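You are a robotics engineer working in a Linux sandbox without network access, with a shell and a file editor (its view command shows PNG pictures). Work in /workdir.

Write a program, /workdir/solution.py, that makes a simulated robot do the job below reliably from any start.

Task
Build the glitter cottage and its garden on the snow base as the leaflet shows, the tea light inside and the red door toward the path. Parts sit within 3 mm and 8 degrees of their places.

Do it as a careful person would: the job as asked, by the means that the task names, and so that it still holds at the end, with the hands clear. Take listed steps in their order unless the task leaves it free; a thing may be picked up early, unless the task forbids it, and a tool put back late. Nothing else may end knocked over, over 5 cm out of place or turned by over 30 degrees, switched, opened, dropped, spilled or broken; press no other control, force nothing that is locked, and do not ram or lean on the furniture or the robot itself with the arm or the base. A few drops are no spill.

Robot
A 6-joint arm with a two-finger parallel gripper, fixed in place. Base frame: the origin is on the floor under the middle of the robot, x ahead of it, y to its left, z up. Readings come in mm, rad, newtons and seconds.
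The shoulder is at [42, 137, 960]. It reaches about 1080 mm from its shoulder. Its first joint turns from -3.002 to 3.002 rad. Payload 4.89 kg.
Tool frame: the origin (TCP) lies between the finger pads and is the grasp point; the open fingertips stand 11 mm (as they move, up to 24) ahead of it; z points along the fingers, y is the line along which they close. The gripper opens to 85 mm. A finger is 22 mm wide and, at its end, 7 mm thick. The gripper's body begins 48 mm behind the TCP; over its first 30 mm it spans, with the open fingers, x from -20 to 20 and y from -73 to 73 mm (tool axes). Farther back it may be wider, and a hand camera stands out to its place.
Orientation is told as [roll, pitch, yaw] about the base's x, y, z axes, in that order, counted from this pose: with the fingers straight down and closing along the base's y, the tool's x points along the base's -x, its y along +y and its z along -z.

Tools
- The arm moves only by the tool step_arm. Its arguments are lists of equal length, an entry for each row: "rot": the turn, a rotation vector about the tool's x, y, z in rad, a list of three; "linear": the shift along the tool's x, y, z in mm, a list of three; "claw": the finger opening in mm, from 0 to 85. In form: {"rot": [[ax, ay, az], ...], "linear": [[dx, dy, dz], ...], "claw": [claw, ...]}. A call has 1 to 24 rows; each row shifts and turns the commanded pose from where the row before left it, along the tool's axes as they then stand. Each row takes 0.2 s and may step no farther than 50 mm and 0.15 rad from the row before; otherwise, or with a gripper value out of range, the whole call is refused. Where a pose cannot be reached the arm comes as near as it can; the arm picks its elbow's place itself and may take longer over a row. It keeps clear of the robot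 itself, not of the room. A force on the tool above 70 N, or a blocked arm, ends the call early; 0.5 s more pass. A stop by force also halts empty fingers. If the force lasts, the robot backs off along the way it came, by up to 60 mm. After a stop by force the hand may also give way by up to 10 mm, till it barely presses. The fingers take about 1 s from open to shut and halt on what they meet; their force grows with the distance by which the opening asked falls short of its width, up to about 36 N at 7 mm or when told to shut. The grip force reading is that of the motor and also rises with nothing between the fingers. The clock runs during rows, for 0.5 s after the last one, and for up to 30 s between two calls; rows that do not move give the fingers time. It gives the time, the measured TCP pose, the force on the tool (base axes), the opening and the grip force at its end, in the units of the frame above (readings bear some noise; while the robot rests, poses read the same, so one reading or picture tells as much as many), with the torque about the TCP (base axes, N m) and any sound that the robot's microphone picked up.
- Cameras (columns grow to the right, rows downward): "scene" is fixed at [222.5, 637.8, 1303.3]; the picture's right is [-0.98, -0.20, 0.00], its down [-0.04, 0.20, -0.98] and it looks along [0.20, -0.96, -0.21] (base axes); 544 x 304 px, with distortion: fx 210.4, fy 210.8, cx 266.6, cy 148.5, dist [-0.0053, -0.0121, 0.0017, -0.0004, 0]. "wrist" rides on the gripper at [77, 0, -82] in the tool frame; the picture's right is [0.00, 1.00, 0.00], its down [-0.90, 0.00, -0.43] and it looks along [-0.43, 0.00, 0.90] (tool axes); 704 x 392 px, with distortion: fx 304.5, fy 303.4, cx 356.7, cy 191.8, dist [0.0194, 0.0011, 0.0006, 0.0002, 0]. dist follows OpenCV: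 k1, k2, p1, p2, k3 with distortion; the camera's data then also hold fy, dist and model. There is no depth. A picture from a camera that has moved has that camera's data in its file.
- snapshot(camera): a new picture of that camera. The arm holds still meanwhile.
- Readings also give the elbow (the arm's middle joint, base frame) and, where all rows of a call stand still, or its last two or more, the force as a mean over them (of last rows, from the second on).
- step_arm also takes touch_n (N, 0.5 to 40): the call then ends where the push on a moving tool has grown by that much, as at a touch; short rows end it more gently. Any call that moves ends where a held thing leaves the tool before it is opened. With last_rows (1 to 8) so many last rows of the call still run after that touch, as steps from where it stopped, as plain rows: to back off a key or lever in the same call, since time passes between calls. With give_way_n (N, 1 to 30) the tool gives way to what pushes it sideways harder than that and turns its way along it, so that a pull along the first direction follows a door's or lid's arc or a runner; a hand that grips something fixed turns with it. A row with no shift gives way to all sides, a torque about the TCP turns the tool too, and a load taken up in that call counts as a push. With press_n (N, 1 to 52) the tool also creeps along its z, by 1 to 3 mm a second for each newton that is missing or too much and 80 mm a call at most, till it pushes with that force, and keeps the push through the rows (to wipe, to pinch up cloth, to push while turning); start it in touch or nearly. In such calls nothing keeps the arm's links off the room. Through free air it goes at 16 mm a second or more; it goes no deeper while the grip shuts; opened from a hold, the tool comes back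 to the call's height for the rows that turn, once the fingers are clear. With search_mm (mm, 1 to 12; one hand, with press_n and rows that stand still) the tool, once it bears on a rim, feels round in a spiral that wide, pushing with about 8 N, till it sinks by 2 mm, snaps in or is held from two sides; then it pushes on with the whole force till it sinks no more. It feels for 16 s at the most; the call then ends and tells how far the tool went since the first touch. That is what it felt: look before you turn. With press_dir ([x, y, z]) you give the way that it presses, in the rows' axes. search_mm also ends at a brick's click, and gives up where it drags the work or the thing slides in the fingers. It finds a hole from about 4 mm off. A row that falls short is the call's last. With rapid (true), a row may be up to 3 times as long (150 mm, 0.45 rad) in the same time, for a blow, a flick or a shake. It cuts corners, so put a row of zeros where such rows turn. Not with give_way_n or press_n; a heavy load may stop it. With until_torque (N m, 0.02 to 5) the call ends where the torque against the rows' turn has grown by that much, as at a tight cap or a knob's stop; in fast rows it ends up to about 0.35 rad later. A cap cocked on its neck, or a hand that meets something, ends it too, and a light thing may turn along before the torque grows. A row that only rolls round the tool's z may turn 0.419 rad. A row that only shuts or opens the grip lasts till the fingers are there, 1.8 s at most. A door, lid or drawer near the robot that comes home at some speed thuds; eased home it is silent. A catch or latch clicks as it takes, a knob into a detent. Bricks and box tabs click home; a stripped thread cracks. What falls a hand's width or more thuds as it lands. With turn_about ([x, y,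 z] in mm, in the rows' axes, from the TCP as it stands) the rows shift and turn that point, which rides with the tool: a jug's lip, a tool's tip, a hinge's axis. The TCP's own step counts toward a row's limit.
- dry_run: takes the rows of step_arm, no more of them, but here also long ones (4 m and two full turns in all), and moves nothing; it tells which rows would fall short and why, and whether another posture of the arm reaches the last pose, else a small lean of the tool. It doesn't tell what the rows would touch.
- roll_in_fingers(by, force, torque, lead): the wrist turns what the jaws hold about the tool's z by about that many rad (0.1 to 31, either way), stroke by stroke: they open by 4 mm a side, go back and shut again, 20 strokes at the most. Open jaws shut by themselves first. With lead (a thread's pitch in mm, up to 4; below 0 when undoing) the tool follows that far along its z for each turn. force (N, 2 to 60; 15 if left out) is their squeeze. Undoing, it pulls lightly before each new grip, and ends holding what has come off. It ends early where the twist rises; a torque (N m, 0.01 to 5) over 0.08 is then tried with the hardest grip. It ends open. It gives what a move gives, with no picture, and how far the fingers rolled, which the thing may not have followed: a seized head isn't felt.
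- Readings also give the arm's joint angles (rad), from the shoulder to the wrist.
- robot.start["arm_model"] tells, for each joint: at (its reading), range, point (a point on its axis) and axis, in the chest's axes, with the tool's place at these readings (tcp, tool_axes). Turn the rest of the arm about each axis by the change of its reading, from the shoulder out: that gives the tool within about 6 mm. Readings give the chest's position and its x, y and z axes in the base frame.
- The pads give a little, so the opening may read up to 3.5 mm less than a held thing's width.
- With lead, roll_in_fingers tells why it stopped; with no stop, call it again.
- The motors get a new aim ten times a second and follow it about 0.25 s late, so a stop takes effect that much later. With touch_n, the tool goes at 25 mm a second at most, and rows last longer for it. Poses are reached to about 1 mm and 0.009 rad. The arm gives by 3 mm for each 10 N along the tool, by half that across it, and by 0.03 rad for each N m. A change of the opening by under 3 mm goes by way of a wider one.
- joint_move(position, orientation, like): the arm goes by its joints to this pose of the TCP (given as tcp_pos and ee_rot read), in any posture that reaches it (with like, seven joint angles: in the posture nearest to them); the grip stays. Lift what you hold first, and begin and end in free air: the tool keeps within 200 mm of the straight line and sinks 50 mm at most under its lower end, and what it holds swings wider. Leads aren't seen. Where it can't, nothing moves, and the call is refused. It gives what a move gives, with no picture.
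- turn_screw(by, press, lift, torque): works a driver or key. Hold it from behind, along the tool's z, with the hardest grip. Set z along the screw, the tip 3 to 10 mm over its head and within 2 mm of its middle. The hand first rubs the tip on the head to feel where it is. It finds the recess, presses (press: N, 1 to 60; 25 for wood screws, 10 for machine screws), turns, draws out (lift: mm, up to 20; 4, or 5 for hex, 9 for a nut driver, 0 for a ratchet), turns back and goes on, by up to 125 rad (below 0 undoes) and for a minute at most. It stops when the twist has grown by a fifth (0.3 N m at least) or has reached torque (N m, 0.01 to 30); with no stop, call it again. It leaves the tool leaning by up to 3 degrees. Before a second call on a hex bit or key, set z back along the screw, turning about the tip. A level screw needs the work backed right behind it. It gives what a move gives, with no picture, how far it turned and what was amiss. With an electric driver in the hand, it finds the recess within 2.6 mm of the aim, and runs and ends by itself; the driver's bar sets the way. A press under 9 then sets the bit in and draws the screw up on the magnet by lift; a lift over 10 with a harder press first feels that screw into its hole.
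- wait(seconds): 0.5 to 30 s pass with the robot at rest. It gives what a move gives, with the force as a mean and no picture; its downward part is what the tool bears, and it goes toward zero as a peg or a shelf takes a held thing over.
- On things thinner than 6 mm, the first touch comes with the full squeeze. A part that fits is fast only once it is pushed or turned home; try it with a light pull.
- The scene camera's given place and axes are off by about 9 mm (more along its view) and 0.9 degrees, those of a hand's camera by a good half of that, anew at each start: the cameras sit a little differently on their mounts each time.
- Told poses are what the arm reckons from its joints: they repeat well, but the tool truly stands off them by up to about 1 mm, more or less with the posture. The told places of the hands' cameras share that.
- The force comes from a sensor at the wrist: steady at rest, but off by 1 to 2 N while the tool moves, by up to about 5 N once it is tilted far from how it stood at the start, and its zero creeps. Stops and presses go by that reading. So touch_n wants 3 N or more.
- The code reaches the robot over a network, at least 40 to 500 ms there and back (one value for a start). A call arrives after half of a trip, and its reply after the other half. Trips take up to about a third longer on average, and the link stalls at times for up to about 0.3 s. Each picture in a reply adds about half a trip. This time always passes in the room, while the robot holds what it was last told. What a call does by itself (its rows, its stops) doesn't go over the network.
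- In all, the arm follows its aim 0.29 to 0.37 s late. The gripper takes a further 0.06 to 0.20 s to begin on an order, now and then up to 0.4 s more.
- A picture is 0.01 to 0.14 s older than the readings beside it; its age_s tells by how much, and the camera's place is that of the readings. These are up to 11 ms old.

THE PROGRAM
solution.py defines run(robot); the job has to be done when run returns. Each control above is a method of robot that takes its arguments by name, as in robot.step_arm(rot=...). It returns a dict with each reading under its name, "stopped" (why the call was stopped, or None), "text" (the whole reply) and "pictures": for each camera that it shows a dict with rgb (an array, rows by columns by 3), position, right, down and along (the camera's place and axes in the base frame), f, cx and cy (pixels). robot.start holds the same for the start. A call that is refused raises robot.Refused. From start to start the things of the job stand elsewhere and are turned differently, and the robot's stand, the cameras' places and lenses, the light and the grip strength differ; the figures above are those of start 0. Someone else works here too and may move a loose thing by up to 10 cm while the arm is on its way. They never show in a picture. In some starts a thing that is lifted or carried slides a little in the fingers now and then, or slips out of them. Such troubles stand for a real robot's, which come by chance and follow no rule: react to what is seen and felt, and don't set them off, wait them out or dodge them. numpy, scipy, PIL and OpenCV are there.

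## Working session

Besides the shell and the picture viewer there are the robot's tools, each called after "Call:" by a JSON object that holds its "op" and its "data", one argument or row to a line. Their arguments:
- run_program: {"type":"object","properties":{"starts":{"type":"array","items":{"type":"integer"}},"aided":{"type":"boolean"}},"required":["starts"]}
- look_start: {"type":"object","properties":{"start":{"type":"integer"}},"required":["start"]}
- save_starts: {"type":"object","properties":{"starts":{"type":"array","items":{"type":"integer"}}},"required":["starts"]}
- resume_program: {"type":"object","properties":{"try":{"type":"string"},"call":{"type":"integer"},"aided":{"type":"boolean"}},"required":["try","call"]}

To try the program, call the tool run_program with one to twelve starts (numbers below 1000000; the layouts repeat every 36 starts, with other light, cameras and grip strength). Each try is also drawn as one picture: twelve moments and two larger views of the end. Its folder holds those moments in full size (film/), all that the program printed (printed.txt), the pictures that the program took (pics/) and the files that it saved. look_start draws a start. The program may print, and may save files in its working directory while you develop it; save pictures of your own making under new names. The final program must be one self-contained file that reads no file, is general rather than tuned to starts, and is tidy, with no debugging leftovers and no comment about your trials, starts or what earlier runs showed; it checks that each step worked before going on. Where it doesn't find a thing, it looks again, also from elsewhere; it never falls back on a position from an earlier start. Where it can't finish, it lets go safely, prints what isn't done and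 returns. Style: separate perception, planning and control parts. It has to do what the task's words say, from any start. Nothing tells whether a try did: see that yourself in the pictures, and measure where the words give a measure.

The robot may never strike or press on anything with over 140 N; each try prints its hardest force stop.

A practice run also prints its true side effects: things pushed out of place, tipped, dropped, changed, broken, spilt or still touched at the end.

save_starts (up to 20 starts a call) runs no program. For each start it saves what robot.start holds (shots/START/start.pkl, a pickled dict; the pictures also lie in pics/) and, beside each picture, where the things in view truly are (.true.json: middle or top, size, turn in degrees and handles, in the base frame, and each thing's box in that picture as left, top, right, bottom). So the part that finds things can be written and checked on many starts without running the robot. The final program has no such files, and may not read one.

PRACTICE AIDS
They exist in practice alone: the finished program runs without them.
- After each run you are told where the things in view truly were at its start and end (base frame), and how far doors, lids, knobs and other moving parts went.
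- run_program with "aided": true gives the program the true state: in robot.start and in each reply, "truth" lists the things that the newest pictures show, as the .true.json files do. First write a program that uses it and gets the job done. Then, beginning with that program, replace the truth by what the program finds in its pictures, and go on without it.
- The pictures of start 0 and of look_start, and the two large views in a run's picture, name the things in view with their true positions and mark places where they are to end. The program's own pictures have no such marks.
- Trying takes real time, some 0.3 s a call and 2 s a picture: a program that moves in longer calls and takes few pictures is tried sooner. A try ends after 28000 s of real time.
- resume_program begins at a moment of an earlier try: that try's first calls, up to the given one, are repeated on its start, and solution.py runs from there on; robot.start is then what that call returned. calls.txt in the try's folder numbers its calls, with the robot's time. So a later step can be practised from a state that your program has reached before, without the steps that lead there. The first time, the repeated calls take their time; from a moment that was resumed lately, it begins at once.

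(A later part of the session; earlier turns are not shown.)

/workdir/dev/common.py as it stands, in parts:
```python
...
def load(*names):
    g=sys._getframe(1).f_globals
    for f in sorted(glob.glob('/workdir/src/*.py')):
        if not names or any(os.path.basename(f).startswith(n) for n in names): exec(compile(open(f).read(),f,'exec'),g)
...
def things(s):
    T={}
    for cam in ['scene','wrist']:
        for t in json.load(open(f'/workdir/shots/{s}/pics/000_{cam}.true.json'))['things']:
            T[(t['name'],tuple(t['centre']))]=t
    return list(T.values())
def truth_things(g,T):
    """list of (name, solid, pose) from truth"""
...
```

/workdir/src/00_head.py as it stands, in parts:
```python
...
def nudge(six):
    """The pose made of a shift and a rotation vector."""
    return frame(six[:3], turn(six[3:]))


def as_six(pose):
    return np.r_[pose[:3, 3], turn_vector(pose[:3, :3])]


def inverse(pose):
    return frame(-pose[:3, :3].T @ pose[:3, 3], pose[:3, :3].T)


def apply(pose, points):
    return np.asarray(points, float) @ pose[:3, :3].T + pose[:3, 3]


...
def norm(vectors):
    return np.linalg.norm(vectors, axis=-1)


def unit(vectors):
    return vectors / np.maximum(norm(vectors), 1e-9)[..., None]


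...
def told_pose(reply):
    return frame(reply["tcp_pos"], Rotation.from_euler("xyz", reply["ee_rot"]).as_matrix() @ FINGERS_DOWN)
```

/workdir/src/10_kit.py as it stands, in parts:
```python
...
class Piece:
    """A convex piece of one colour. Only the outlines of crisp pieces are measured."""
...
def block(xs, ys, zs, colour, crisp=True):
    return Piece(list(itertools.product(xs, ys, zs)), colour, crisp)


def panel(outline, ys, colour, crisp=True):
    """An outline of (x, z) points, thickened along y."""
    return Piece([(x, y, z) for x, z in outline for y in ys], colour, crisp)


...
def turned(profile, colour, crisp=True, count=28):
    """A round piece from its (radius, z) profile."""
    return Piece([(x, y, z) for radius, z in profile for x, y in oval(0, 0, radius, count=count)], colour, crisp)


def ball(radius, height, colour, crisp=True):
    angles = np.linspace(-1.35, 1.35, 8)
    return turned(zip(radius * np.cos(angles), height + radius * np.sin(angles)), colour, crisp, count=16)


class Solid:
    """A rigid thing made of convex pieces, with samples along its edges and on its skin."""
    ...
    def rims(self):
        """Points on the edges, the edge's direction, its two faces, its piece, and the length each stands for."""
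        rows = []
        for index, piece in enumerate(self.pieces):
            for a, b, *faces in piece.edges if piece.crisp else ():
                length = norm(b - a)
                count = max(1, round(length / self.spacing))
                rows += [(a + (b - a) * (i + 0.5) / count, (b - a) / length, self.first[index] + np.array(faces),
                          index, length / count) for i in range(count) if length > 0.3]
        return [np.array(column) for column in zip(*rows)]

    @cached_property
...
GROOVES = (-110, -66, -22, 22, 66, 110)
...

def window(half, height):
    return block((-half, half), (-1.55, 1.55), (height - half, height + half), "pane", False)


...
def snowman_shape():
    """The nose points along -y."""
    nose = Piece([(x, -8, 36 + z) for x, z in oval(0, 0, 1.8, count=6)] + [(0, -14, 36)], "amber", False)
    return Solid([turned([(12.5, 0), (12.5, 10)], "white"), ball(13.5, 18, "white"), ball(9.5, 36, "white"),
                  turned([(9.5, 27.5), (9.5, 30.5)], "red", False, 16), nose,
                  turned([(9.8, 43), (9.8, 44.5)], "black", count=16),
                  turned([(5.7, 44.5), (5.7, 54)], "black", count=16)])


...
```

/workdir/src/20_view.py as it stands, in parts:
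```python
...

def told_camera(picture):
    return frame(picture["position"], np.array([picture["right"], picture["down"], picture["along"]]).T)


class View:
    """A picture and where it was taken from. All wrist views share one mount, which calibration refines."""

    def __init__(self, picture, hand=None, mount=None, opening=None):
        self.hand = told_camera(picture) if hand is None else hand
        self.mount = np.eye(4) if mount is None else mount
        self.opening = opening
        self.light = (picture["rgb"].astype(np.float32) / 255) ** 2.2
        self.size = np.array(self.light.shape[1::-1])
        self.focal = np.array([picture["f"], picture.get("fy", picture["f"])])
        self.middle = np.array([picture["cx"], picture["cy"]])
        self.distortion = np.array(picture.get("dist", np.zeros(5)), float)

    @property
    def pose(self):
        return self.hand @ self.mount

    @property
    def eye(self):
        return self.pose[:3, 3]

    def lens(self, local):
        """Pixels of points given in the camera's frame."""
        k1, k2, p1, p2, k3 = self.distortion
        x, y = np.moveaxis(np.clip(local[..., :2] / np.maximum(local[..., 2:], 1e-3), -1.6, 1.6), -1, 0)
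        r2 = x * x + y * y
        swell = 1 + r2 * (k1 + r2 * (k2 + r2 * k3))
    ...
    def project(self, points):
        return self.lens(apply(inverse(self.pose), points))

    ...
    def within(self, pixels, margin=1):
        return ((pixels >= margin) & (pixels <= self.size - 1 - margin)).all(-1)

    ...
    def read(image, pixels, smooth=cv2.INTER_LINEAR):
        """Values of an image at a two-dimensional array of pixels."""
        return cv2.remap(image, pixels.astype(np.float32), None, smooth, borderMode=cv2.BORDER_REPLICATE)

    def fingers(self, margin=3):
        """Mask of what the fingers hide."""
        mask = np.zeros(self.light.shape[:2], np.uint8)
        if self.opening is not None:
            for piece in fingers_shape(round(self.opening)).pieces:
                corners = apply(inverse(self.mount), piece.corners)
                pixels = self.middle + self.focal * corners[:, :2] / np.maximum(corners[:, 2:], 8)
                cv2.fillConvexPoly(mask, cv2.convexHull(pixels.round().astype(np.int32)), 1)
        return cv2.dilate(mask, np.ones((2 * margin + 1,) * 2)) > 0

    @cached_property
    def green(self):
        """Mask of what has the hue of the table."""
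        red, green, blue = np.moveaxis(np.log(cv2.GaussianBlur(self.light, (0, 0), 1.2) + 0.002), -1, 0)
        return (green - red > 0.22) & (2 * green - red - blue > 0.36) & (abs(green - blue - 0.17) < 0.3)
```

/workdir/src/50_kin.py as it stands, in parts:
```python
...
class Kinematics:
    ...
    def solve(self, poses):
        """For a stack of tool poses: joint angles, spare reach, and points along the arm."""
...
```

View /workdir/view/s0.png

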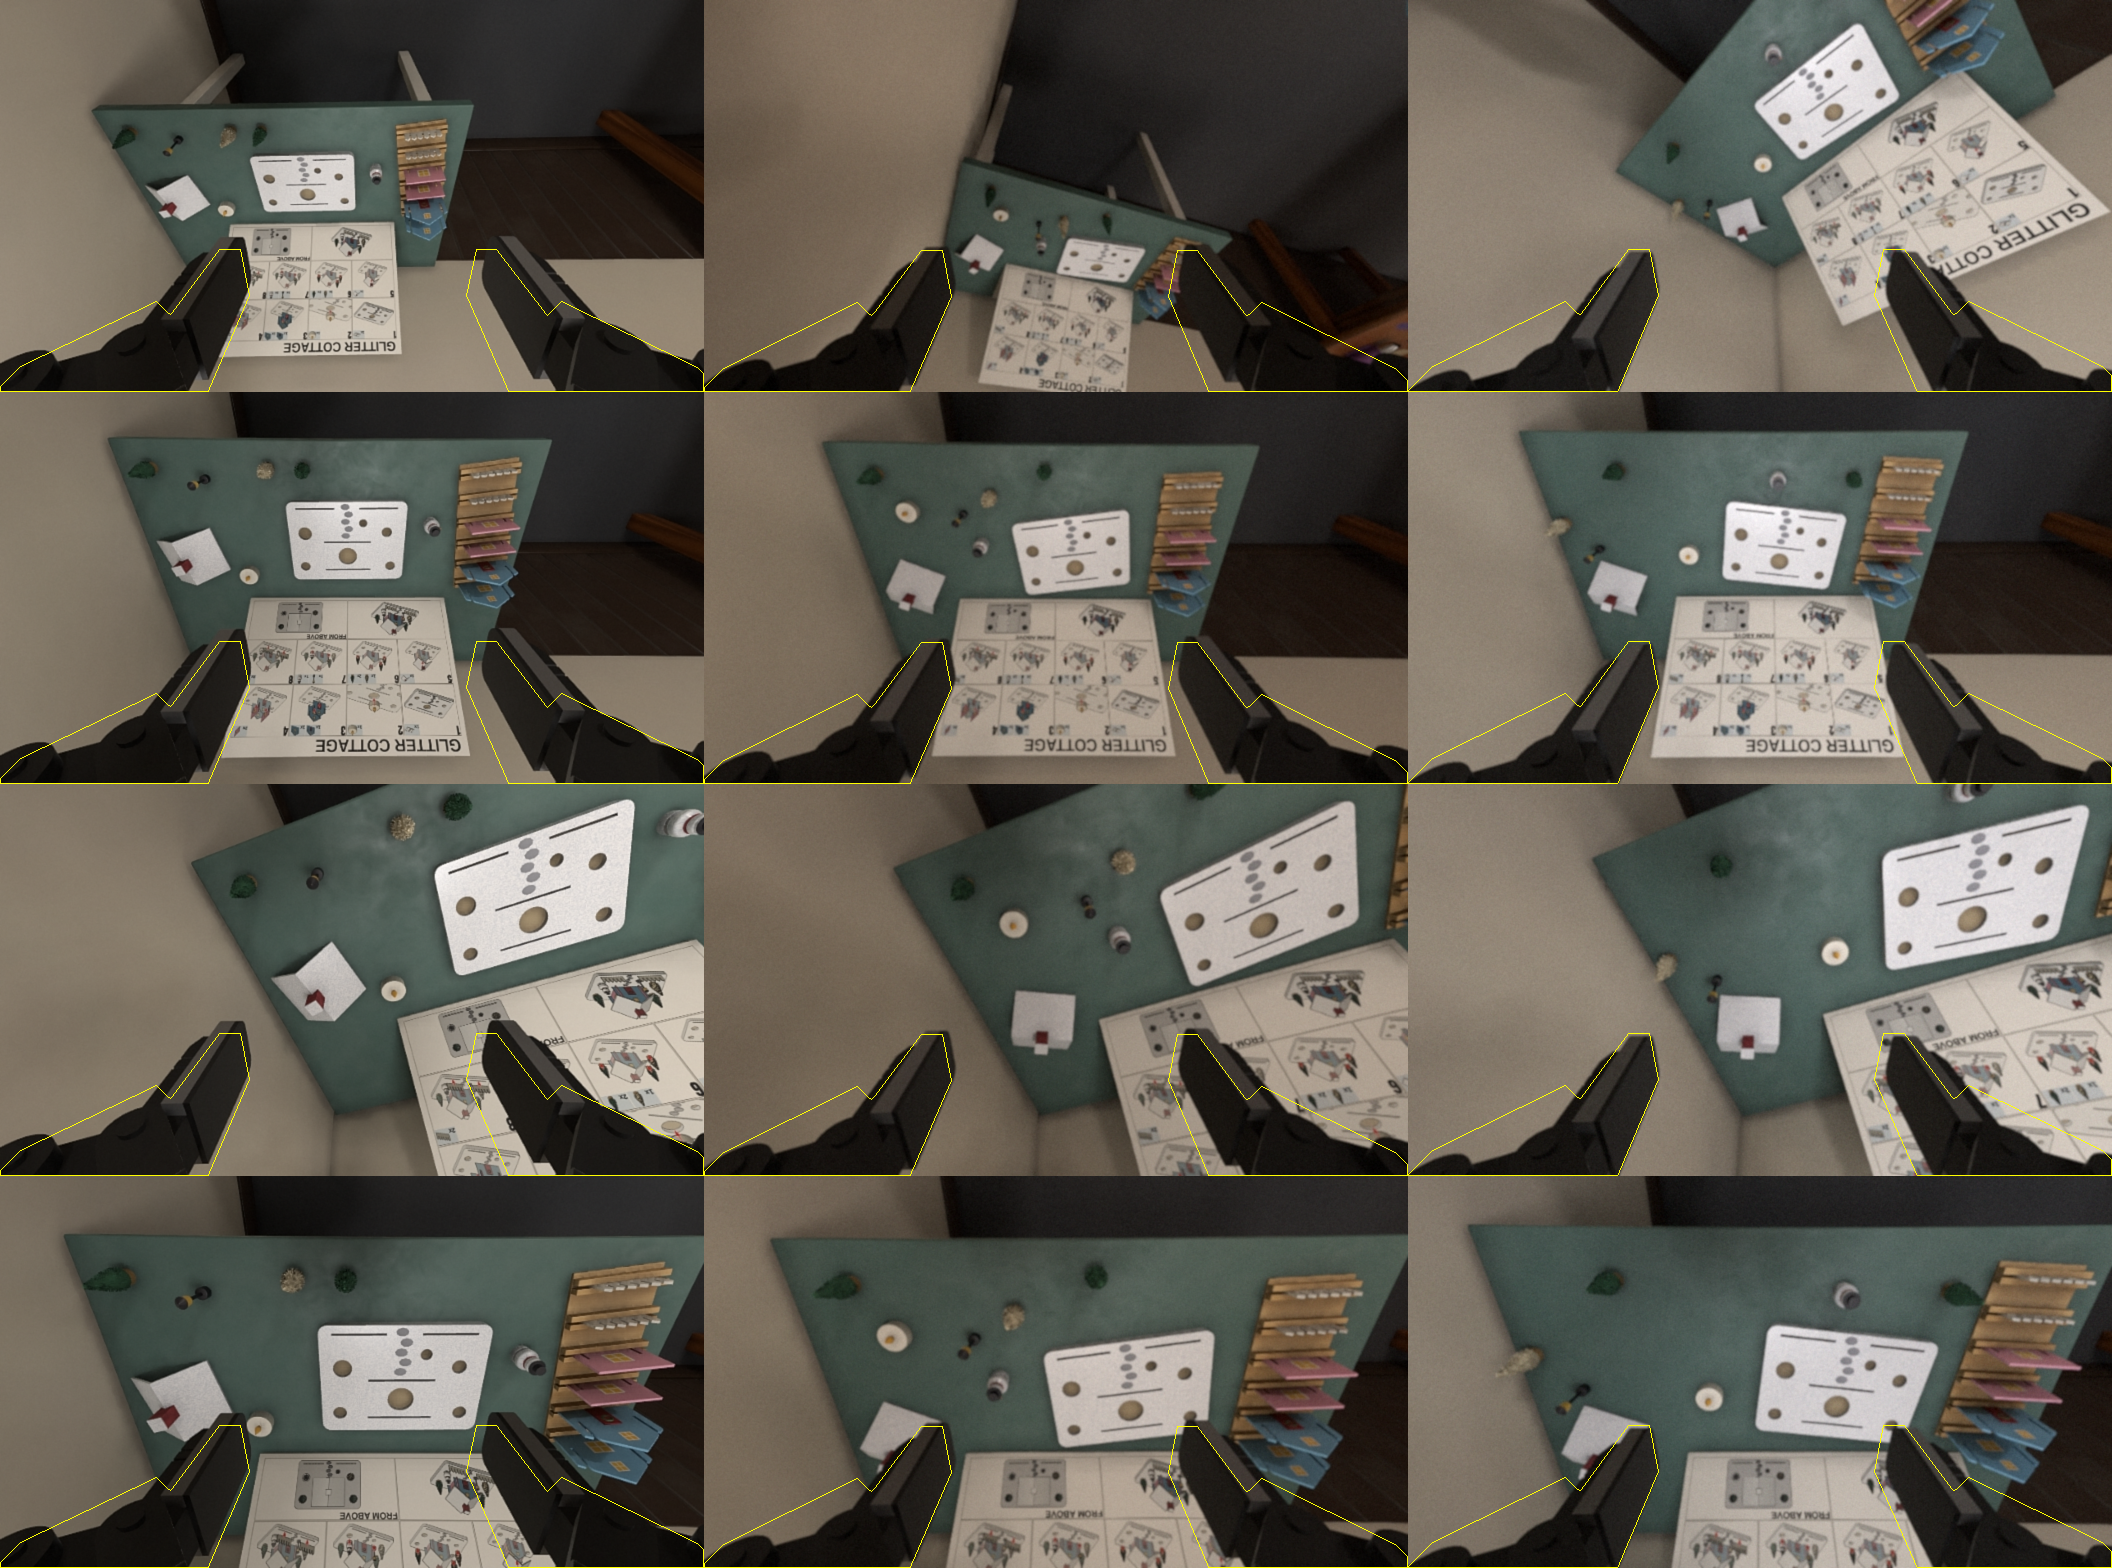

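```bash
cd /workdir; python dev/col0.py
```

```text
0 [ 0.51  0.17 -2.52]; 1 [ 0.45  0.17 -2.83]; 2 [ 0.48  0.17 -2.69]; 3 [ 0.48  0.19 -3.05]; 4 [ 0.48  0.19 -2.58]; 5 [ 0.49  0.18 -2.74]; 6 [ 0.5   0.19 -2.67]; 7 [ 0.51  0.19 -2.72]; 8 [ 0.49  0.18 -2.61]; 9 [ 0.51  0.19 -2.62]; 10 [ 0.47  0.2  -3.07]; 11 [ 0.52  0.19 -2.72]; 12 [ 0.51  0.21 -3.04]; 13 [ 0.47  0.17 -2.31]; 14 [ 0.49  0.17 -2.68]; 15 [ 0.49  0.17 -2.66]; 16 [ 0.45  0.15 -2.7 ]; 17 [ 0.44  0.15 -2.64]; 18 [ 0.44  0.16 -2.74]; 19 [ 0.42  0.15 -2.22]; 20 [ 0.48  0.17 -2.7 ]; 21 [ 0.43  0.16 -2.96]; 22 [ 0.48  0.17 -2.85]; 23 [ 0.48  0.17 -2.5 ]; 14 [ 0.47  0.17 -2.3 ]; 15 [ 0.48  0.18 -2.33]; 16 [ 0.48  0.17 -2.35]; 17 [ 0.46  0.18 -2.73]; 18 [ 0.46  0.17 -2.5 ]; 
amber/light         682 [-1.19 -1.17 -1.14 -1.09 -1.02] [1.01 1.47 1.69 1.83 1.91] [-0.3   0.2   0.48  0.72  0.88]
amber/post          448 [-1.01 -0.98 -0.95 -0.92 -0.88] [1.29 1.47 1.54 1.59 1.62] [-0.9  -0.69 -0.37  0.1   0.35]
black/post         1713 [-0.58 -0.51 -0.43 -0.33 -0.2 ] [-0.23 -0.18 -0.15 -0.11 -0.02] [-3.14 -2.89 -2.52 -1.83 -1.08]
black/snowman      1610 [-0.55 -0.52 -0.49 -0.45 -0.38] [-0.25 -0.19 -0.16 -0.14 -0.05] [-3.42 -2.89 -2.2  -1.4  -0.25]
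blue/gable        29600 [-0.15  0.09  0.18  0.23  0.31] [-0.49 -0.46 -0.42 -0.35 -0.14] [-1.71 -0.9  -0.49 -0.08  0.46]
fir/tree           5448 [0.06 0.37 0.45 0.5  0.55] [0.2  0.38 0.43 0.45 0.5 ] [-2.01 -1.49 -1.15 -0.87 -0.54]
hand             100704 [-0.64 -0.56 -0.51 -0.47 -0.41] [-0.14 -0.08 -0.03  0.01  0.09] [-3.21 -2.53 -1.98 -0.63  1.11]
ivory/fence        9005 [-0.82 -0.68 -0.64 -0.59 -0.5 ] [-0.    0.04  0.11  0.19  0.24] [-0.8  -0.23  0.12  0.45  1.13]
ivory/light       10124 [-0.58 -0.54 -0.52 -0.5  -0.44] [-0.02 -0.01  0.02  0.05  0.11] [-0.21  0.46  1.42  1.84  1.99]
pane/gable         1400 [-1.14 -1.01 -0.9  -0.79 -0.57] [0.14 0.55 0.87 1.35 1.92] [-0.97 -0.7  -0.22  0.23  0.52]
pane/wall          2027 [-1.25 -1.13 -1.04 -0.91 -0.79] [0.04 0.49 0.92 1.56 2.01] [-1.14 -0.64 -0.31  0.06  0.44]
pink/wall         21367 [-1.48 -1.38 -1.33 -1.25 -1.09] [-0.37 -0.33 -0.29 -0.22 -0.05] [-1.66 -0.95 -0.56 -0.27  0.69]
red/gable          1628 [-2.6  -2.16 -1.78 -1.18 -0.42] [-0.3  -0.12 -0.03  0.24  0.53] [-3.79 -3.55 -3.12 -2.47 -1.46]
red/roof           2518 [-2.22 -2.17 -2.13 -2.08 -1.22] [-0.25 -0.22 -0.19 -0.15 -0.1 ] [-2.18 -1.94 -1.74 -1.5  -0.87]
red/snowman         127 [-1.6  -1.31 -1.06 -0.81 -0.6 ] [-0.19 -0.17 -0.13 -0.09 -0.02] [-1.84 -1.35 -0.85 -0.37  0.24]
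shade/base         9299 [-0.41 -0.38 -0.35 -0.32 -0.28] [-0.14 -0.12 -0.1  -0.08 -0.05] [-0.85 -0.48 -0.23 -0.03  0.4 ]
shade/roof         4226 [-0.5  -0.41 -0.27 -0.18 -0.11] [-0.1  -0.05 -0.02  0.    0.05] [-3.34 -3.   -2.63 -2.39 -2.05]
socket/base       12451 [-0.71 -0.68 -0.65 -0.59 -0.48] [-0.09  0.08  0.26  0.31  0.35] [-1.11 -0.31  0.21  0.59  1.02]
stone/base         3152 [-0.51 -0.46 -0.42 -0.4  -0.39] [-0.25 -0.23 -0.21 -0.18 -0.13] [-0.36  0.58  0.95  1.13  1.23]
straw/tree         3142 [-0.66 -0.64 -0.62 -0.6  -0.54] [0.21 0.24 0.26 0.29 0.35] [-0.42  0.    0.32  0.62  1.01]
table            621369 [-0.08 -0.03  0.    0.03  0.08] [-0.04 -0.01  0.    0.02  0.05] [-0.84 -0.28  0.01  0.15  0.37]
white/base       145133 [-0.49 -0.45 -0.44 -0.42 -0.39] [-0.19 -0.17 -0.16 -0.14 -0.09] [1.12 1.81 1.93 2.12 2.49]
white/roof        43786 [-0.54 -0.49 -0.46 -0.44 -0.42] [-0.19 -0.18 -0.17 -0.14 -0.03] [0.65 1.41 1.83 1.98 2.21]
white/snowman      2643 [-0.5  -0.46 -0.44 -0.4  -0.34] [-0.17 -0.14 -0.11 -0.07 -0.01] [-0.67 -0.1   0.28  0.71  1.25]
wood/rack         68498 [-1.13 -0.97 -0.9  -0.85 -0.77] [0.37 0.51 0.58 0.67 0.88] [-1.64 -0.75 -0.16  0.28  0.69]
wood/tree          1001 [-0.96 -0.9  -0.86 -0.82 -0.68] [0.43 0.6  0.66 0.69 0.75] [-1.75 -1.36 -1.05 -0.71 -0.36]
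```

```bash
cd /workdir; python - <<'EOF'
s=open('src/20_view.py').read()
s=s.replace('''def told_camera(picture):''','''# Each colour: log(green / red), log(green / blue), the spread of these, and the range of
# log brightness against the table's.
COLOURS = {
    "table": (0.45, 0.16, 0.07, -1.7, 0.8),
    "white": (0.0, 0.0, 0.06, 0.8, 3.2),
    "snow": (0.0, 0.03, 0.08, -0.8, 2.0),
    "shade": (0.1, 0.08, 0.1, -4.0, 0.6),
    "stone": (0.02, -0.04, 0.06, -0.6, 1.3),
    "socket": (-0.15, 0.3, 0.15, -2.5, 1.0),
    "ivory": (-0.11, 0.22, 0.07, -0.9, 2.3),
    "paper": (-0.07, 0.17, 0.09, 0.5, 2.6),
    "straw": (-0.17, 0.42, 0.07, -0.7, 1.3),
    "wood": (-0.44, 0.76, 0.1, -2.0, 1.0),
    "amber": (-0.6, 1.55, 0.2, -1.3, 1.2),
    "pane": (-0.5, 1.0, 0.35, -1.3, 1.0),
    "fir": (0.85, 0.55, 0.1, -2.6, -0.5),
    "blue": (0.62, -0.26, 0.09, -2.0, 1.0),
    "pink": (-0.86, -0.12, 0.1, -2.0, 1.0),
    "red": (-1.45, 0.0, 0.22, -4.0, -0.7),
    "black": (0.05, 0.03, 0.13, -6.0, -1.0),
}


def likeness(tones, colour):
    """How well tones (as View.tones gives them) go with a colour, from 0 to 1."""
    u, v, spread, darkest, brightest = np.moveaxis(np.float32(COLOURS[colour] if isinstance(colour, str) else colour), -1, 0)
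    brightness = tones[..., 2]
    spread = spread + 0.08 * np.hypot(u, v) + 0.05 * np.maximum(-1 - brightness, 0)
    off = ((tones[..., 0] - u) ** 2 + (tones[..., 1] - v) ** 2) / spread ** 2
    off += (np.maximum(np.maximum(darkest - brightness, brightness - brightest), 0) / 0.2) ** 2
    return 1 / (1 + (off / 4) ** 2)


def told_camera(picture):''')
s=s.replace("opening=None):\n","opening=None, before=None):\n")
s=s.replace('''np.zeros(5)), float)
''','''np.zeros(5)), float)
        soft = cv2.GaussianBlur(self.light, (0, 0), 1.2)
        red, green, blue = np.moveaxis(np.log(soft + 0.002), -1, 0)
        self.green = (green - red > 0.22) & (2 * green - red - blue > 0.36) & (abs(green - blue - 0.17) < 0.3)
        self.gain = before.gain if before else np.full(3, 10, np.float32)
        if self.green.mean() > 0.03:
            table = np.exp([-COLOURS["table"][0], 0, -COLOURS["table"][1]])
            self.gain = np.float32(table / np.median(soft[self.green], axis=0))
        self.tones = self.tone(cv2.GaussianBlur(self.light, (0, 0), 0.7))

    def tone(self, light):
        """Hue (two values) and brightness, on a log scale that the table's colour fixes."""
        red, green, blue = np.moveaxis(np.log(np.maximum(light, 0) * self.gain + 0.015), -1, 0)
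        return np.stack([green - red, green - blue, green], -1)
''')
s=s[:s.index("\n    @cached_property\n    def green")]
open('src/20_view.py','w').write(s)
s=open('src/10_kit.py').read()
s=s.replace('''turned([(12.5, 0), (12.5, 10)], "white"), ball(13.5, 18, "white"), ball(9.5, 36, "white")''','''turned([(12.5, 0), (12.5, 10)], "snow"), ball(13.5, 18, "snow"), ball(9.5, 36, "snow")''')
s=s.replace('''def window(half''','''def leaflet_shape():
    """The leaning leaflet with its prop; its frame lies in the middle of its foot, and it leans toward +x."""
    sheet = Piece([(x + depth, y, z) for x, z in ((0, 1.5), (191, 265)) for y in (-210, 210) for depth in (0, 2)], "paper")
    prop = Piece([(x, y, z) for x, z in ((6, 0), (193, 0), (193, 258)) for y in (-200, 200)], "shade", False)
    return Solid([sheet, prop], spacing=6.0)


def window(half''')
open('src/10_kit.py','w').write(s)
EOF
cat > src/25_fit.py <<'EOF'


# =============================================================================
# Perception: fitting shapes to pictures
# =============================================================================

@dataclass(eq=False)
class Thing:
    """A solid and where it was last seen."""
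    name: str
    solid: Solid
    pose: np.ndarray = None

    @property
    def centre(self):
        return apply(self.pose, self.solid.centre)

    def at(self, pose):
        return Thing(self.name, self.solid, pose)


def cast(things, eye, rays):
    """For each ray: how far it goes, the number of the thing it meets (-1 for none), and the colour there."""
    depth, which, colour = np.full(len(rays), np.inf), np.full(len(rays), -1), np.full(len(rays), "table", "U8")
    for index, thing in enumerate(things):
        reach, piece = thing.solid.cast(apply(inverse(thing.pose), eye), rays @ thing.pose[:3, :3])
        nearer = reach < depth
        depth[nearer], which[nearer], colour[nearer] = reach[nearer], index, thing.solid.colours[piece[nearer]]
    return depth, which, colour


def in_sight(view, points):
    """Pixels of points, and whether each is in the picture and clear of the fingers."""
    pixels = view.project(points)
    clear = view.within(pixels, 4)
    columns, rows = pixels[clear].round().astype(int).T
    clear[clear] = ~view.fingers()[rows, columns]
    return pixels, clear


@dataclass
class Edges:
    """Points on a thing's edges, and where a picture shows each across its edge."""
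    view: View
    points: np.ndarray
    pixels: np.ndarray
    normals: np.ndarray
    weights: np.ndarray
    found: np.ndarray

    def misfit(self, pose, camera=None):
        local = apply(inverse(self.view.pose if camera is None else camera) @ pose, self.points)
        return ((self.view.lens(local) - self.pixels) * self.normals).sum(1)


def expected_edges(view, thing, others):
    """The visible outlines and creases of a thing: samples, pixel normals, weights, and colours on both sides."""
    points, along, faces, pieces, lengths = thing.solid.rims
    planes = thing.solid.planes
    eye = apply(inverse(thing.pose), view.eye)
    facing = (planes[faces][..., :3] * unit(eye - points)[:, None]).sum(-1)
    normals = planes[faces][..., :3]
    crease = (facing.min(1) > 0.15) & ((normals[:, 0] * normals[:, 1]).sum(1) < 0.85)
    world = apply(thing.pose, points)
    pixels, clear = in_sight(view, world)
    keep = clear & (crease | (facing[:, 0] * facing[:, 1] < 0))
    points, along, pieces, lengths, normals, crease, world, pixels = (
        column[keep] for column in (points, along, pieces, lengths, normals, crease, world, pixels))

    tangent = view.project(apply(thing.pose, points + 0.1 * along)) - pixels
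    across = unit(tangent)[:, ::-1] * [1, -1]
    rise = normals @ thing.pose[2, :3]
    lower = np.where(rise[:, 0] < rise[:, 1], 1, -1)[:, None] * (normals[:, 0] - normals[:, 1])
    middles = np.array([piece.corners.mean(0) for piece in thing.solid.pieces])[pieces]
    outward = np.where(crease[:, None], lower, unit(points - middles))
    across *= np.sign(((view.project(apply(thing.pose, points + 0.1 * outward)) - pixels) * across).sum(1))[:, None]

    rays = np.vstack([unit(world - view.eye), view.rays(pixels - 0.7 * across), view.rays(pixels + 1.2 * across)])
    depth, which, colour = (column.reshape(3, -1) for column in cast([thing] + others, view.eye, rays))
    distance = norm(world - view.eye)
    seam = (which[2] == 0) & (colour[2] == colour[1]) & (abs(depth[2] - distance) < 4)
    keep = ((depth[0] > distance - 0.25) & (which[1] == 0) & (colour[1] == thing.solid.colours[pieces])
            & (depth[2] > distance - 4) & (crease | ~seam))
    weights = np.minimum(lengths * norm(tangent) * 10 / 4, 1) * np.where(crease, 0.5, 1)
    return (column[keep] for column in (points, pixels, across, weights, colour[1], colour[2], crease))


def trace(view, thing, others, reach):
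    """Looks for each expected edge within reach (mm) of its place."""
    points, pixels, across, weights, inside, outside, crease = expected_edges(view, thing, others)
    if not len(points):
        return Edges(view, points, pixels, across, weights, np.zeros(0, bool))
    reach = max(1.5, reach * view.focal[0] / norm(thing.centre - view.eye))
    offsets = np.arange(-np.ceil(reach) - 3, np.ceil(reach) + 3.1, 0.5)
    light = view.read(view.light, pixels[:, None] + offsets[:, None] * across[:, None], cv2.INTER_CUBIC)
    sideways = across[:, None, ::-1] * [1, -1]
    for side in (-0.8, 0.8):
        light += view.read(view.light, pixels[:, None] + offsets[:, None] * across[:, None] + side * sideways,
                           cv2.INTER_CUBIC)
    light /= 3
    smooth = ndimage.uniform_filter1d(light, 3, axis=1)
    before, after, offsets = smooth[:, :-8], smooth[:, 8:], offsets[4:-4]

    # The step between the two sides, weighed by the noise in each channel, is steepest on the edge.
    step = unit((after - before) / (after + before + 0.01))
    slope = light[:, 2:] - light[:, :-2]
    left, steep, right = ((slope[:, 3 + k:slope.shape[1] - 3 + k] * step).sum(-1) for k in (-1, 0, 1))
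    peak = (steep >= left) & (steep > right) & (steep > 0) & (abs(offsets) <= reach)
    before, after = view.tone(before), view.tone(after)
    contrast = norm((after - before) * [2, 2, 1])
    inner, outer = (np.array([COLOURS[name] for name in names])[:, None] for names in (inside, outside))
    fitting = (0.1 + likeness(before, inner)) * (0.3 + likeness(after, outer))
    fitting *= np.where(crease[:, None] & (after[..., 2] > before[..., 2]), 0.3, 1)
    merit = peak * (contrast > 0.15) * contrast / (contrast + 0.5) * fitting / (1 + 0.5 * (offsets / reach) ** 2)
    best = np.arange(len(points)), merit.argmax(1)
    fraction = 0.5 * (left - right)[best] / np.minimum((left - 2 * steep + right)[best], -1e-9)
    shift = offsets[best[1]] + 0.5 * np.clip(fraction, -0.5, 0.5)
    return Edges(view, points, pixels + shift[:, None] * across, across, weights, merit[best] > 0.06)


def adjust(misfit, weights, spread, scale, start):
    """Parameters with these spreads about zero that make the misfits (pixels) small, outliers aside."""
    values = start.copy()
    for _ in range(6):
        errors = misfit(values)
        slopes = np.stack([(misfit(values + step) - errors) / 1e-4 for step in 1e-4 * np.eye(len(values))], 1)
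        trust = weights / (1 + (errors / scale) ** 2) ** 2 / (0.6 * scale) ** 2
        stiffness = slopes.T @ (slopes * trust[:, None]) + np.diag(1 / spread ** 2)
        values -= np.linalg.solve(stiffness, slopes.T @ (trust * errors) + values / spread ** 2)
    return values


@dataclass
class Fit:
    pose: np.ndarray
    support: float
    amount: float


def fit(thing, views, others, spread, reach=6.0, pivot=None):
    """Moves a thing, by about spread along and around the pivot's axes, till its edges lie on the pictures'."""
    pivot = thing.pose if pivot is None else pivot
    others = [other for other in others if other is not thing]
    spread, values = np.array(spread, float), np.zeros(6)

    def moved(six):
        return pivot @ nudge(six) @ inverse(pivot) @ thing.pose

    for span in [span for span in (reach, reach * 0.7, reach * 0.45, reach * 0.25) if span > 1] + [1.0, 0.7]:
        traces = [trace(view, thing.at(moved(values)), others, span) for view in views]
        weights = np.concatenate([edges.weights * edges.found for edges in traces])

        def misfit(six):
            return np.concatenate([edges.misfit(moved(six)) for edges in traces])

        values = adjust(misfit, weights, spread, 0.7 * span + 0.1, values)
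    amount = sum(edges.weights.sum() for edges in traces)
    return Fit(moved(values), weights @ (abs(misfit(values)) < 1) / max(amount, 1), amount)


def calibrate(base, views, others):
    """Refines the camera's mount, which the views share, together with the base's pose."""
    mount, start = views[0].mount.copy(), base.pose
    spread, values = np.array([4, 4, 4, 0.012, 0.012, 0.012, 20, 20, 20, 0.002, 0.002, 0.1]), np.zeros(12)
    poses = [fit(base, [view], others, (10, 10, 10, 0.02, 0.02, 0.05), 14).pose for view in views]
    traces = [trace(view, base.at(pose), others, 1.0) for view, pose in zip(views, poses)]
    weights = np.concatenate([edges.weights * edges.found * (abs(edges.misfit(pose)) < 0.7)
                              for edges, pose in zip(traces, poses)])

    def misfit(twelve):
        return np.concatenate([edges.misfit(start @ nudge(twelve[6:]), edges.view.hand @ mount @ nudge(twelve[:6]))
                               for edges in traces])

    for scale in (10, 2, 0.8):
        values = adjust(misfit, weights, spread, scale, values)
    views[0].mount[:] = mount @ nudge(values[:6])
    base.pose = start @ nudge(values[6:])
    return weights @ (abs(misfit(values)) < 1) / max(sum(edges.weights.sum() for edges in traces), 1)
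EOF
cat >> dev/common.py <<'EOF'
def tthings(g,T):
    out=[g['Thing'](n,s,p) for n,s,p in truth_things(g,T)]
    for t in T:
        if 'leaflet' in t['name']:
            y=np.radians(t['yaw']+90); out.append(g['Thing']('leaflet',g['leaflet_shape'](),g['upright'](*(np.array(t['centre'])-96.5*g['heading'](y))[:2],750,y)))
    return out
def overlay(g,v,items,k=2,crop=None,reach=1.0,size=None):
    """items: list of (thing, others)"""
    im=np.clip((v.light*v.gain*.17)**(1/2.2)*255,0,255).astype('u1')[:,:,::-1]; im=cv2.resize(im,None,fx=k,fy=k,interpolation=cv2.INTER_CUBIC)
    for t,o in items:
        e=g['trace'](v,t,[x for x in o if x is not t],reach); m=e.misfit(t.pose); p=v.project(g['apply'](t.pose,e.points))
        for q,f,r in zip(p,e.found,m):
            c=(0,0,255) if not f else (0,255,0) if abs(r)<.5 else (0,255,255)
            cv2.circle(im,tuple(np.round(((q+.5)*k-.5)*4).astype(int)),max(2,k),c,-1,cv2.LINE_AA,2)
    if crop is not None:
        c=((v.project(crop)+.5)*k).astype(int); w,h=size or (352,352); im=cv2.copyMakeBorder(im,h,h,w,w,0); c=np.clip(c,-w//2+1,v.size*k+w//2-1); im=im[c[1]+h//2:c[1]+h//2+h,c[0]+w//2:c[0]+w//2+w]
    return im
EOF
cat > dev/t1.py <<'EOF'
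from common import *
load()
L=pickle.load(open(f'runs/006_start3/log.pkl','rb'))[:24]+pickle.load(open(f'runs/005_start3/log.pkl','rb'))[14:19]
mount=inverse(told_pose(L[0][1]['arm']))@told_camera(L[0][1]['pictures']['wrist'])
V=[View(r['pictures']['wrist'],told_pose(r['arm']),mount,85) for n,r in L]
TT=tthings(globals(),things(3)); N={t.name:t for t in TT}; b=N['snow base']
t0=time.time(); print(calibrate(b,V[:4]+[V[23]],[t for t in TT if t is not b]),mount[:3,3],b.pose[:3,3],np.degrees(as_six(b.pose)[3:]),time.time()-t0)
for v in V[:4]:
    f=fit(b,[v],TT,(2,2,2,.01,.01,.01),2); print(as_six(inverse(b.pose)@f.pose)*[1,1,1,1e3,1e3,1e3],f.support,f.amount)
ims=[]
for t in TT:
    if t is b: continue
    idx={'battery tea light':[4,5,9],'toy lantern post':[6,7,9],'snowy roof':[8,9,10],'toy snowman':[24,25,26,27,28],'cream brush tree':[11,12,7],'green brush tree':[11,12,9,2],'leaflet':[0,1,23]}.get(t.name,range(13,23))
    plate=t.solid.high[1]-t.solid.low[1]<6
    sp=(4,2,.5,.03,.004,.02) if plate else (4,4,.7,.003,.003,.1 if t.solid.radius>50 else .001)
    t0=time.time(); f=fit(t,[V[i] for i in idx],TT,sp,4); print(f'{t.name:20s}',as_six(inverse(t.pose)@f.pose)*[1,1,1,1e3,1e3,1e3],'%.2f %.0f %.1fs'%(f.support,f.amount,time.time()-t0)); t.pose=f.pose
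for n,i,k in(('battery tea light',4,4),('toy lantern post',7,3),('snowy roof',8,1.7),('toy snowman',24,3),('toy snowman',26,3),('cream brush tree',12,3),('door gable',15,1.8),('window gable',17,2),('side wall',20,1.8),('picket fence',13,2),('slotted drying rack',18,1),('snow base',1,1)):
    k=int(round(k)); ims.append(overlay(globals(),V[i],[(N[n],TT)],k,N[n].centre,size=(420,420)))
cv2.imwrite('view/s0.png',sheet(ims,4))
EOF
python dev/t1.py
```

```text
0.9881723142483273 [ 78.8    2.45 -77.32] [ 713.58 -150.76  764.07] [ -0.05   0.04 -88.3 ] 2.4124832153320312
[-0.04  0.03 -0.07  0.46 -0.53 -0.15] 0.9910058286669636 778.2818161677986
[ 0.19 -0.01 -0.01  0.01  1.33  0.35] 0.9967366541920132 612.8679329984047
[-0.11 -0.01  0.05 -0.37  0.53 -0.79] 0.9927377331660279 688.4902626560978
[ 0.03  0.02  0.07  0.74 -1.11  0.19] 0.9904543642741152 628.5594980049073
door gable           [-0.44  1.94 -0.03 26.26 -0.61  6.14] 0.79 1188 0.6s
window gable         [  0.26  -1.96  -0.07 -28.62  -0.49   4.62] 0.84 933 0.5s
side wall            [  0.18  -1.4   -0.06 -27.55  -0.37   6.42] 0.85 895 0.4s
picket fence         [ 0.27 -0.1  -0.08 -3.13 -0.88  6.7 ] 0.81 773 0.6s
side wall            [ -0.53  -0.57  -0.09 -26.28  -0.08   6.15] 0.88 939 0.6s
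picket fence         [-0.37 -0.29 -0.12 -1.69 -0.42  4.92] 0.79 885 0.7s
snowy roof           [-0.3   0.05  0.7  -3.3  -1.77  7.33] 0.82 553 0.1s
battery tea light    [ 0.42 -0.02 -0.55  1.76  3.14  0.03] 0.63 221 0.2s
green brush tree     [-0.64  1.   -1.05  2.21 -0.59  0.02] 0.73 165 0.2s
green brush tree     [ 0.11 -0.09 -0.05 -0.33 -2.17  0.  ] 0.73 148 0.1s
cream brush tree     [ 0.64 -0.15 -0.45 -1.25 -0.77 -0.  ] 0.73 204 0.2s
toy snowman          [-0.1  -0.43  0.65  2.4   1.85  0.08] 0.77 493 0.5s
toy lantern post     [ 0.53  0.3   0.01  0.5  -8.38 -0.02] 0.97 222 0.1s
slotted drying rack  [ 0.14 -0.52 -0.95 -0.96 -2.15  6.4 ] 0.60 2570 1.2s
leaflet              [-0.38  1.22  4.11 -2.43 -1.91 -0.42] 0.85 203 0.2s
```

View /workdir/view/s0.png

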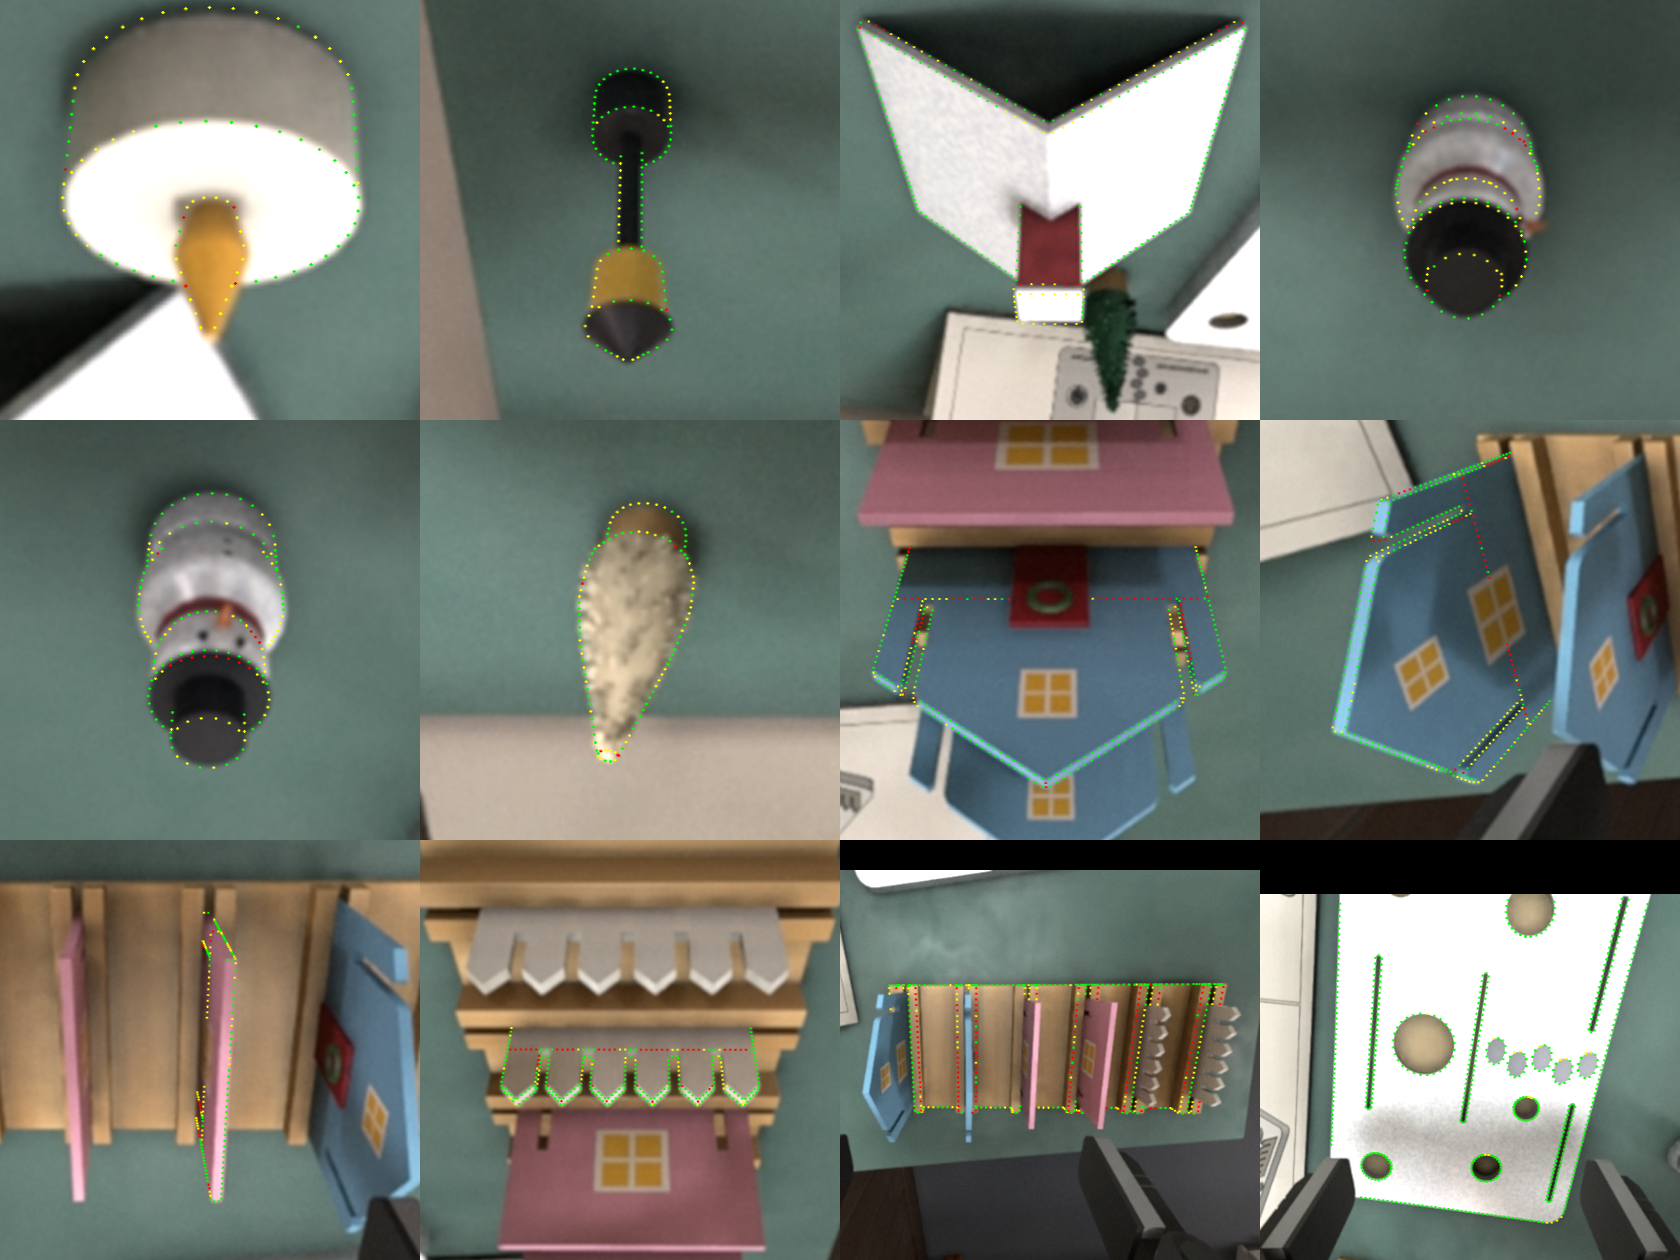

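```bash
cd /workdir; python - <<'EOF'
s=open('src/10_kit.py').read()
s=s.replace('''        return [np.array(column) for column in zip(*rows)]
''','''        columns = [np.array(column) for column in zip(*rows)]
        normals = self.planes[columns[2], :3]
        inward = unit(normals[:, ::-1] - normals * (normals[:, 0] * normals[:, 1]).sum(1)[:, None, None])
        bare = self.distance(columns[0][:, None] + 0.1 * normals - 0.2 * inward) > 0.01
        return [column[bare.any(1)] for column in columns + [bare.all(1)]]
''').replace('''"""Points on the edges, the edge's direction, its two faces, its piece, and the length each stands for."""''','''"""Samples of the edges: point, direction, two faces, piece, length, and whether both faces lie bare."""''')
open('src/10_kit.py','w').write(s)
s=open('src/25_fit.py').read()
s=s.replace("points, along, faces, pieces, lengths = thing.solid.rims","points, along, faces, pieces, lengths, bare = thing.solid.rims")
s=s.replace("crease = (facing.min(1) > 0.15) &","crease = bare & (facing.min(1) > 0.15) &")
open('src/25_fit.py','w').write(s)
EOF
cat > dev/shapefit.py <<'EOF'
from common import *
from scipy.spatial import cKDTree
def shapefit(g,make,P,insts,TT,iters=5,reach=1.2,sd=1.):
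    """insts: list of (thing, views, spread)"""
    globals().update({k:g[k] for k in('trace','nudge','fit','adjust','Edges')})
    names=list(P); x=np.array([P[n] for n in names],float); x0=x.copy()
    for it in range(iters):
        S=make(**dict(zip(names,x))); key=lambda s:np.c_[s.rims[0],s.rims[3]*3.]
        D=[]
        for k in range(len(x)):
            y=x.copy(); y[k]+=.004; S2=make(**dict(zip(names,y))); d,j=cKDTree(key(S2)).query(key(S)); D.append(np.where((d<.03)[:,None],(S2.rims[0][j]-S.rims[0])/.004,0))
        D=np.array(D); tree=cKDTree(S.rims[0]); E=[]
        for n,(t,views,sp) in enumerate(insts):
            t.solid=S
            for v in views:
                e=trace(v,t,[o for o in TT if o is not t],reach if it<iters-2 else .7)
                if len(e.points): E.append((n,e,D[:,tree.query(e.points)[1]]))
        w=np.concatenate([e.weights*e.found for n,e,d in E]); m=len(x)
        def mis(p):
            return np.concatenate([Edges(e.view,e.points+np.tensordot(p[:m],d,1),e.pixels,e.normals,0,0).misfit(insts[n][0].pose@nudge(p[m+6*n:m+6*n+6])) for n,e,d in E])
        p=adjust(mis,w,np.concatenate([np.full(m,sd*.5)]+[i[2] for i in insts]),1.2 if it<2 else .6,np.zeros(m+6*len(insts)))
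        x+=p[:m]
        for n,i in enumerate(insts): i[0].pose=i[0].pose@nudge(p[m+6*n:m+6*n+6])
    S=make(**dict(zip(names,x)))
    for i in insts: i[0].solid=S
    r=mis(p); print(insts[0][0].name,' '.join(f'{n}={v:.2f}' for n,v in zip(names,x)),'mad %.2f'%np.median(abs(r[w>0])),[round(i[0].pose[2,3],2) for i in insts])
EOF
cat > dev/t2.py <<'EOF'
from common import *
from shapefit import shapefit
load()
L=pickle.load(open(f'runs/006_start3/log.pkl','rb'))[:24]+pickle.load(open(f'runs/005_start3/log.pkl','rb'))[14:19]
mount=inverse(told_pose(L[0][1]['arm']))@told_camera(L[0][1]['pictures']['wrist'])
V=[View(r['pictures']['wrist'],told_pose(r['arm']),mount,85) for n,r in L]
TT=tthings(globals(),things(3)); N={t.name:t for t in TT}; b=N['snow base']
calibrate(b,V[:4]+[V[23]],[t for t in TT if t is not b])
def near(t,d=260): return [v for v in V if norm(v.eye-t.centre)<d and in_sight(v,t.centre[None])[1][0]]
for t in TT:
    if t is b: continue
    plate=t.solid.high[1]-t.solid.low[1]<6
    t.pose=fit(t,near(t),TT,(4,2,.05,.03,.004,.02) if plate else (4,4,.05,.001,.001,.1 if t.solid.radius>50 else .001),4).pose
R=np.array([2,2,.02,.0005,.0005,.0005]); PL=np.array([2,2,.02,.03,.001,.02]); g=globals()
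def go(make,P,names,sp): shapefit(g,make,P,[(t,near(t),sp) for t in TT if any(n in t.name for n in names)],TT)
go(lambda r,h,c,ch,f0,f1,fh,ft:Solid([turned([(r-c,0),(r,ch),(r,h)],'ivory',count=40),turned([(f0,h),(f1,fh),(.5,ft)],'amber',count=12)]),dict(r=18,h=17,c=.7,ch=1.5,f0=3,f1=4.2,fh=23,ft=34),['light'],R)
go(lambda r,h,c,ch,p,a0,a1,z0,z1,cr,zt:Solid([turned([(r-c,0),(r,ch),(r,h)],'black'),turned([(p,h),(p,z0)],'black',count=12),turned([(a0,z0),(a1,z1)],'amber',count=16),turned([(cr,z1),(.5,zt)],'black',count=16)]),dict(r=7.5,h=12,c=.7,ch=1.5,p=2,a0=5.3,a1=6.1,z0=46,z1=58,cr=6.8,zt=64),['post'],R)
for col,nm in(('fir','green'),('straw','cream')):
  go(lambda r,h,c,ch,a,b,d,e,f,k:Solid([turned([(r-c,0),(r,ch),(r,h)],'wood'),turned([(a,h),(b,15),(d,25),(e,38),(f,52),(k,66)],col,count=12)]),dict(r=9.5,h=12,c=.7,ch=1.5,a=11,b=12.5,d=12.3,e=10,f=6,k=2),[nm],R)
go(lambda r,h,c,ch,br,bz,hr,hz,kr,kz,tr,tz:Solid([turned([(r-c,0),(r,ch),(r,h)],'snow'),ball(br,bz,'snow'),ball(hr,hz,'snow'),turned([(9.5,27.5),(9.5,30.5)],'red',False,16),turned([(kr,kz),(kr,kz+1.5)],'black',count=16),turned([(tr,kz+1.5),(tr,tz)],'black',count=16)]),dict(r=12.5,h=10,c=.7,ch=1.5,br=13.5,bz=18,hr=9.5,hz=36,kr=9.8,kz=43,tr=5.7,tz=54),['snowman'],R)
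go(lambda a,b,c,d,e,y,k,kc,z1,z2:Solid([panel([(s*a,0),(s*b,c),(0,d),(0,e)],(-y,y),'white') for s in(-1,1)]+[panel([(-50,0),(50,0),(0,38)],(-43,43),'shade',False),block((-k,k),(-k,k),(38,z1),'red'),block((-kc,kc),(-kc,kc),(z1,z2),'white')]),dict(a=53.3,b=55.3,c=2.7,d=44.5,e=40.3,y=46,k=9,kc=9.5,z1=66,z2=69),['roof'],R*[1,1,1,1,1,50])
def gab(w,h,sl,i,o,z,t,ci,co):
    rl=lambda x:(x,h-abs(x)*sl/45); F=(-t,t)
    return Solid([block((-w,w),F,(0,z),'blue'),panel([(-i,z),(i,z),(i,rl(i)[1]-4),rl(i-ci),rl(0),rl(ci-i),(-i,rl(i)[1]-4)],F,'blue')]+[panel([(s*o,z),(s*w,z),rl(s*w),rl(s*(o+co)),(s*o,rl(o)[1]-4)],F,'blue') for s in(-1,1)])
go(gab,dict(w=45,h=100,sl=34,i=33.3,o=36.7,z=37,t=1.5,ci=1,co=1),['gable'],PL)
go(lambda w,h,i,o,z,t:Solid([block((-w,w),(-t,t),(z,h),'pink')]+[block(xs,(-t,t),(0,z),'pink') for xs in((-w,-o),(-i,i),(o,w))]),dict(w=40,h=58,i=28.3,o=31.7,z=27,t=1.5),['wall'],PL)
go(lambda w,p,z0,z1,z2,t:Solid([block((-w,w),(-t,t),(0,z0),'ivory')]+[panel([(x-p,z0),(x+p,z0),(x+p,z1),(x,z2),(x-p,z1)],(-t,t),'ivory') for x in np.linspace(p-w,w-p,6)]),dict(w=35,p=4.6,z0=19,z1=31,z2=36,t=1.5),['fence'],PL)
go(lambda w,l,i,o,f,h,w2:Solid([block((-w,w),(-l,l),(0,f),'wood')]+[block((-w2,w2),(y+s*i,y+s*o),(f,h),'wood') for y in GROOVES for s in(-1,1)],4),dict(w=50,l=125,i=2,o=8,f=5,h=16,w2=50),['rack'],R*[1,1,1,1,1,50])
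ims=[]
for n,i,k in(('battery tea light',4,4),('toy lantern post',7,4),('snowy roof',8,2),('toy snowman',24,4),('toy snowman',26,4),('cream brush tree',12,4),('door gable',15,2),('slotted drying rack',20,2)):
    ims.append(overlay(globals(),V[i],[(N[n],TT)],k,N[n].centre,size=(440,440)))
cv2.imwrite('view/s0.png',sheet(ims,4))
EOF
python dev/t2.py
```

```text
Traceback (most recent call last):
  File "/workdir/dev/t2.py", line 13, in <module>
    t.pose=fit(t,near(t),TT,(4,2,.05,.03,.004,.02) if plate else (4,4,.05,.001,.001,.1 if t.solid.radius>50 else .001),4).pose
           ~~~^^^^^^^^^^^^^^^^^^^^^^^^^^^^^^^^^^^^^^^^^^^^^^^^^^^^^^^^^^^^^^^^^^^^^^^^^^^^^^^^^^^^^^^^^^^^^^^^^^^^^^^^^^^
  File "/workdir/src/25_fit.py", line 151, in fit
    weights = np.concatenate([edges.weights * edges.found for edges in traces])
ValueError: need at least one array to concatenate
```

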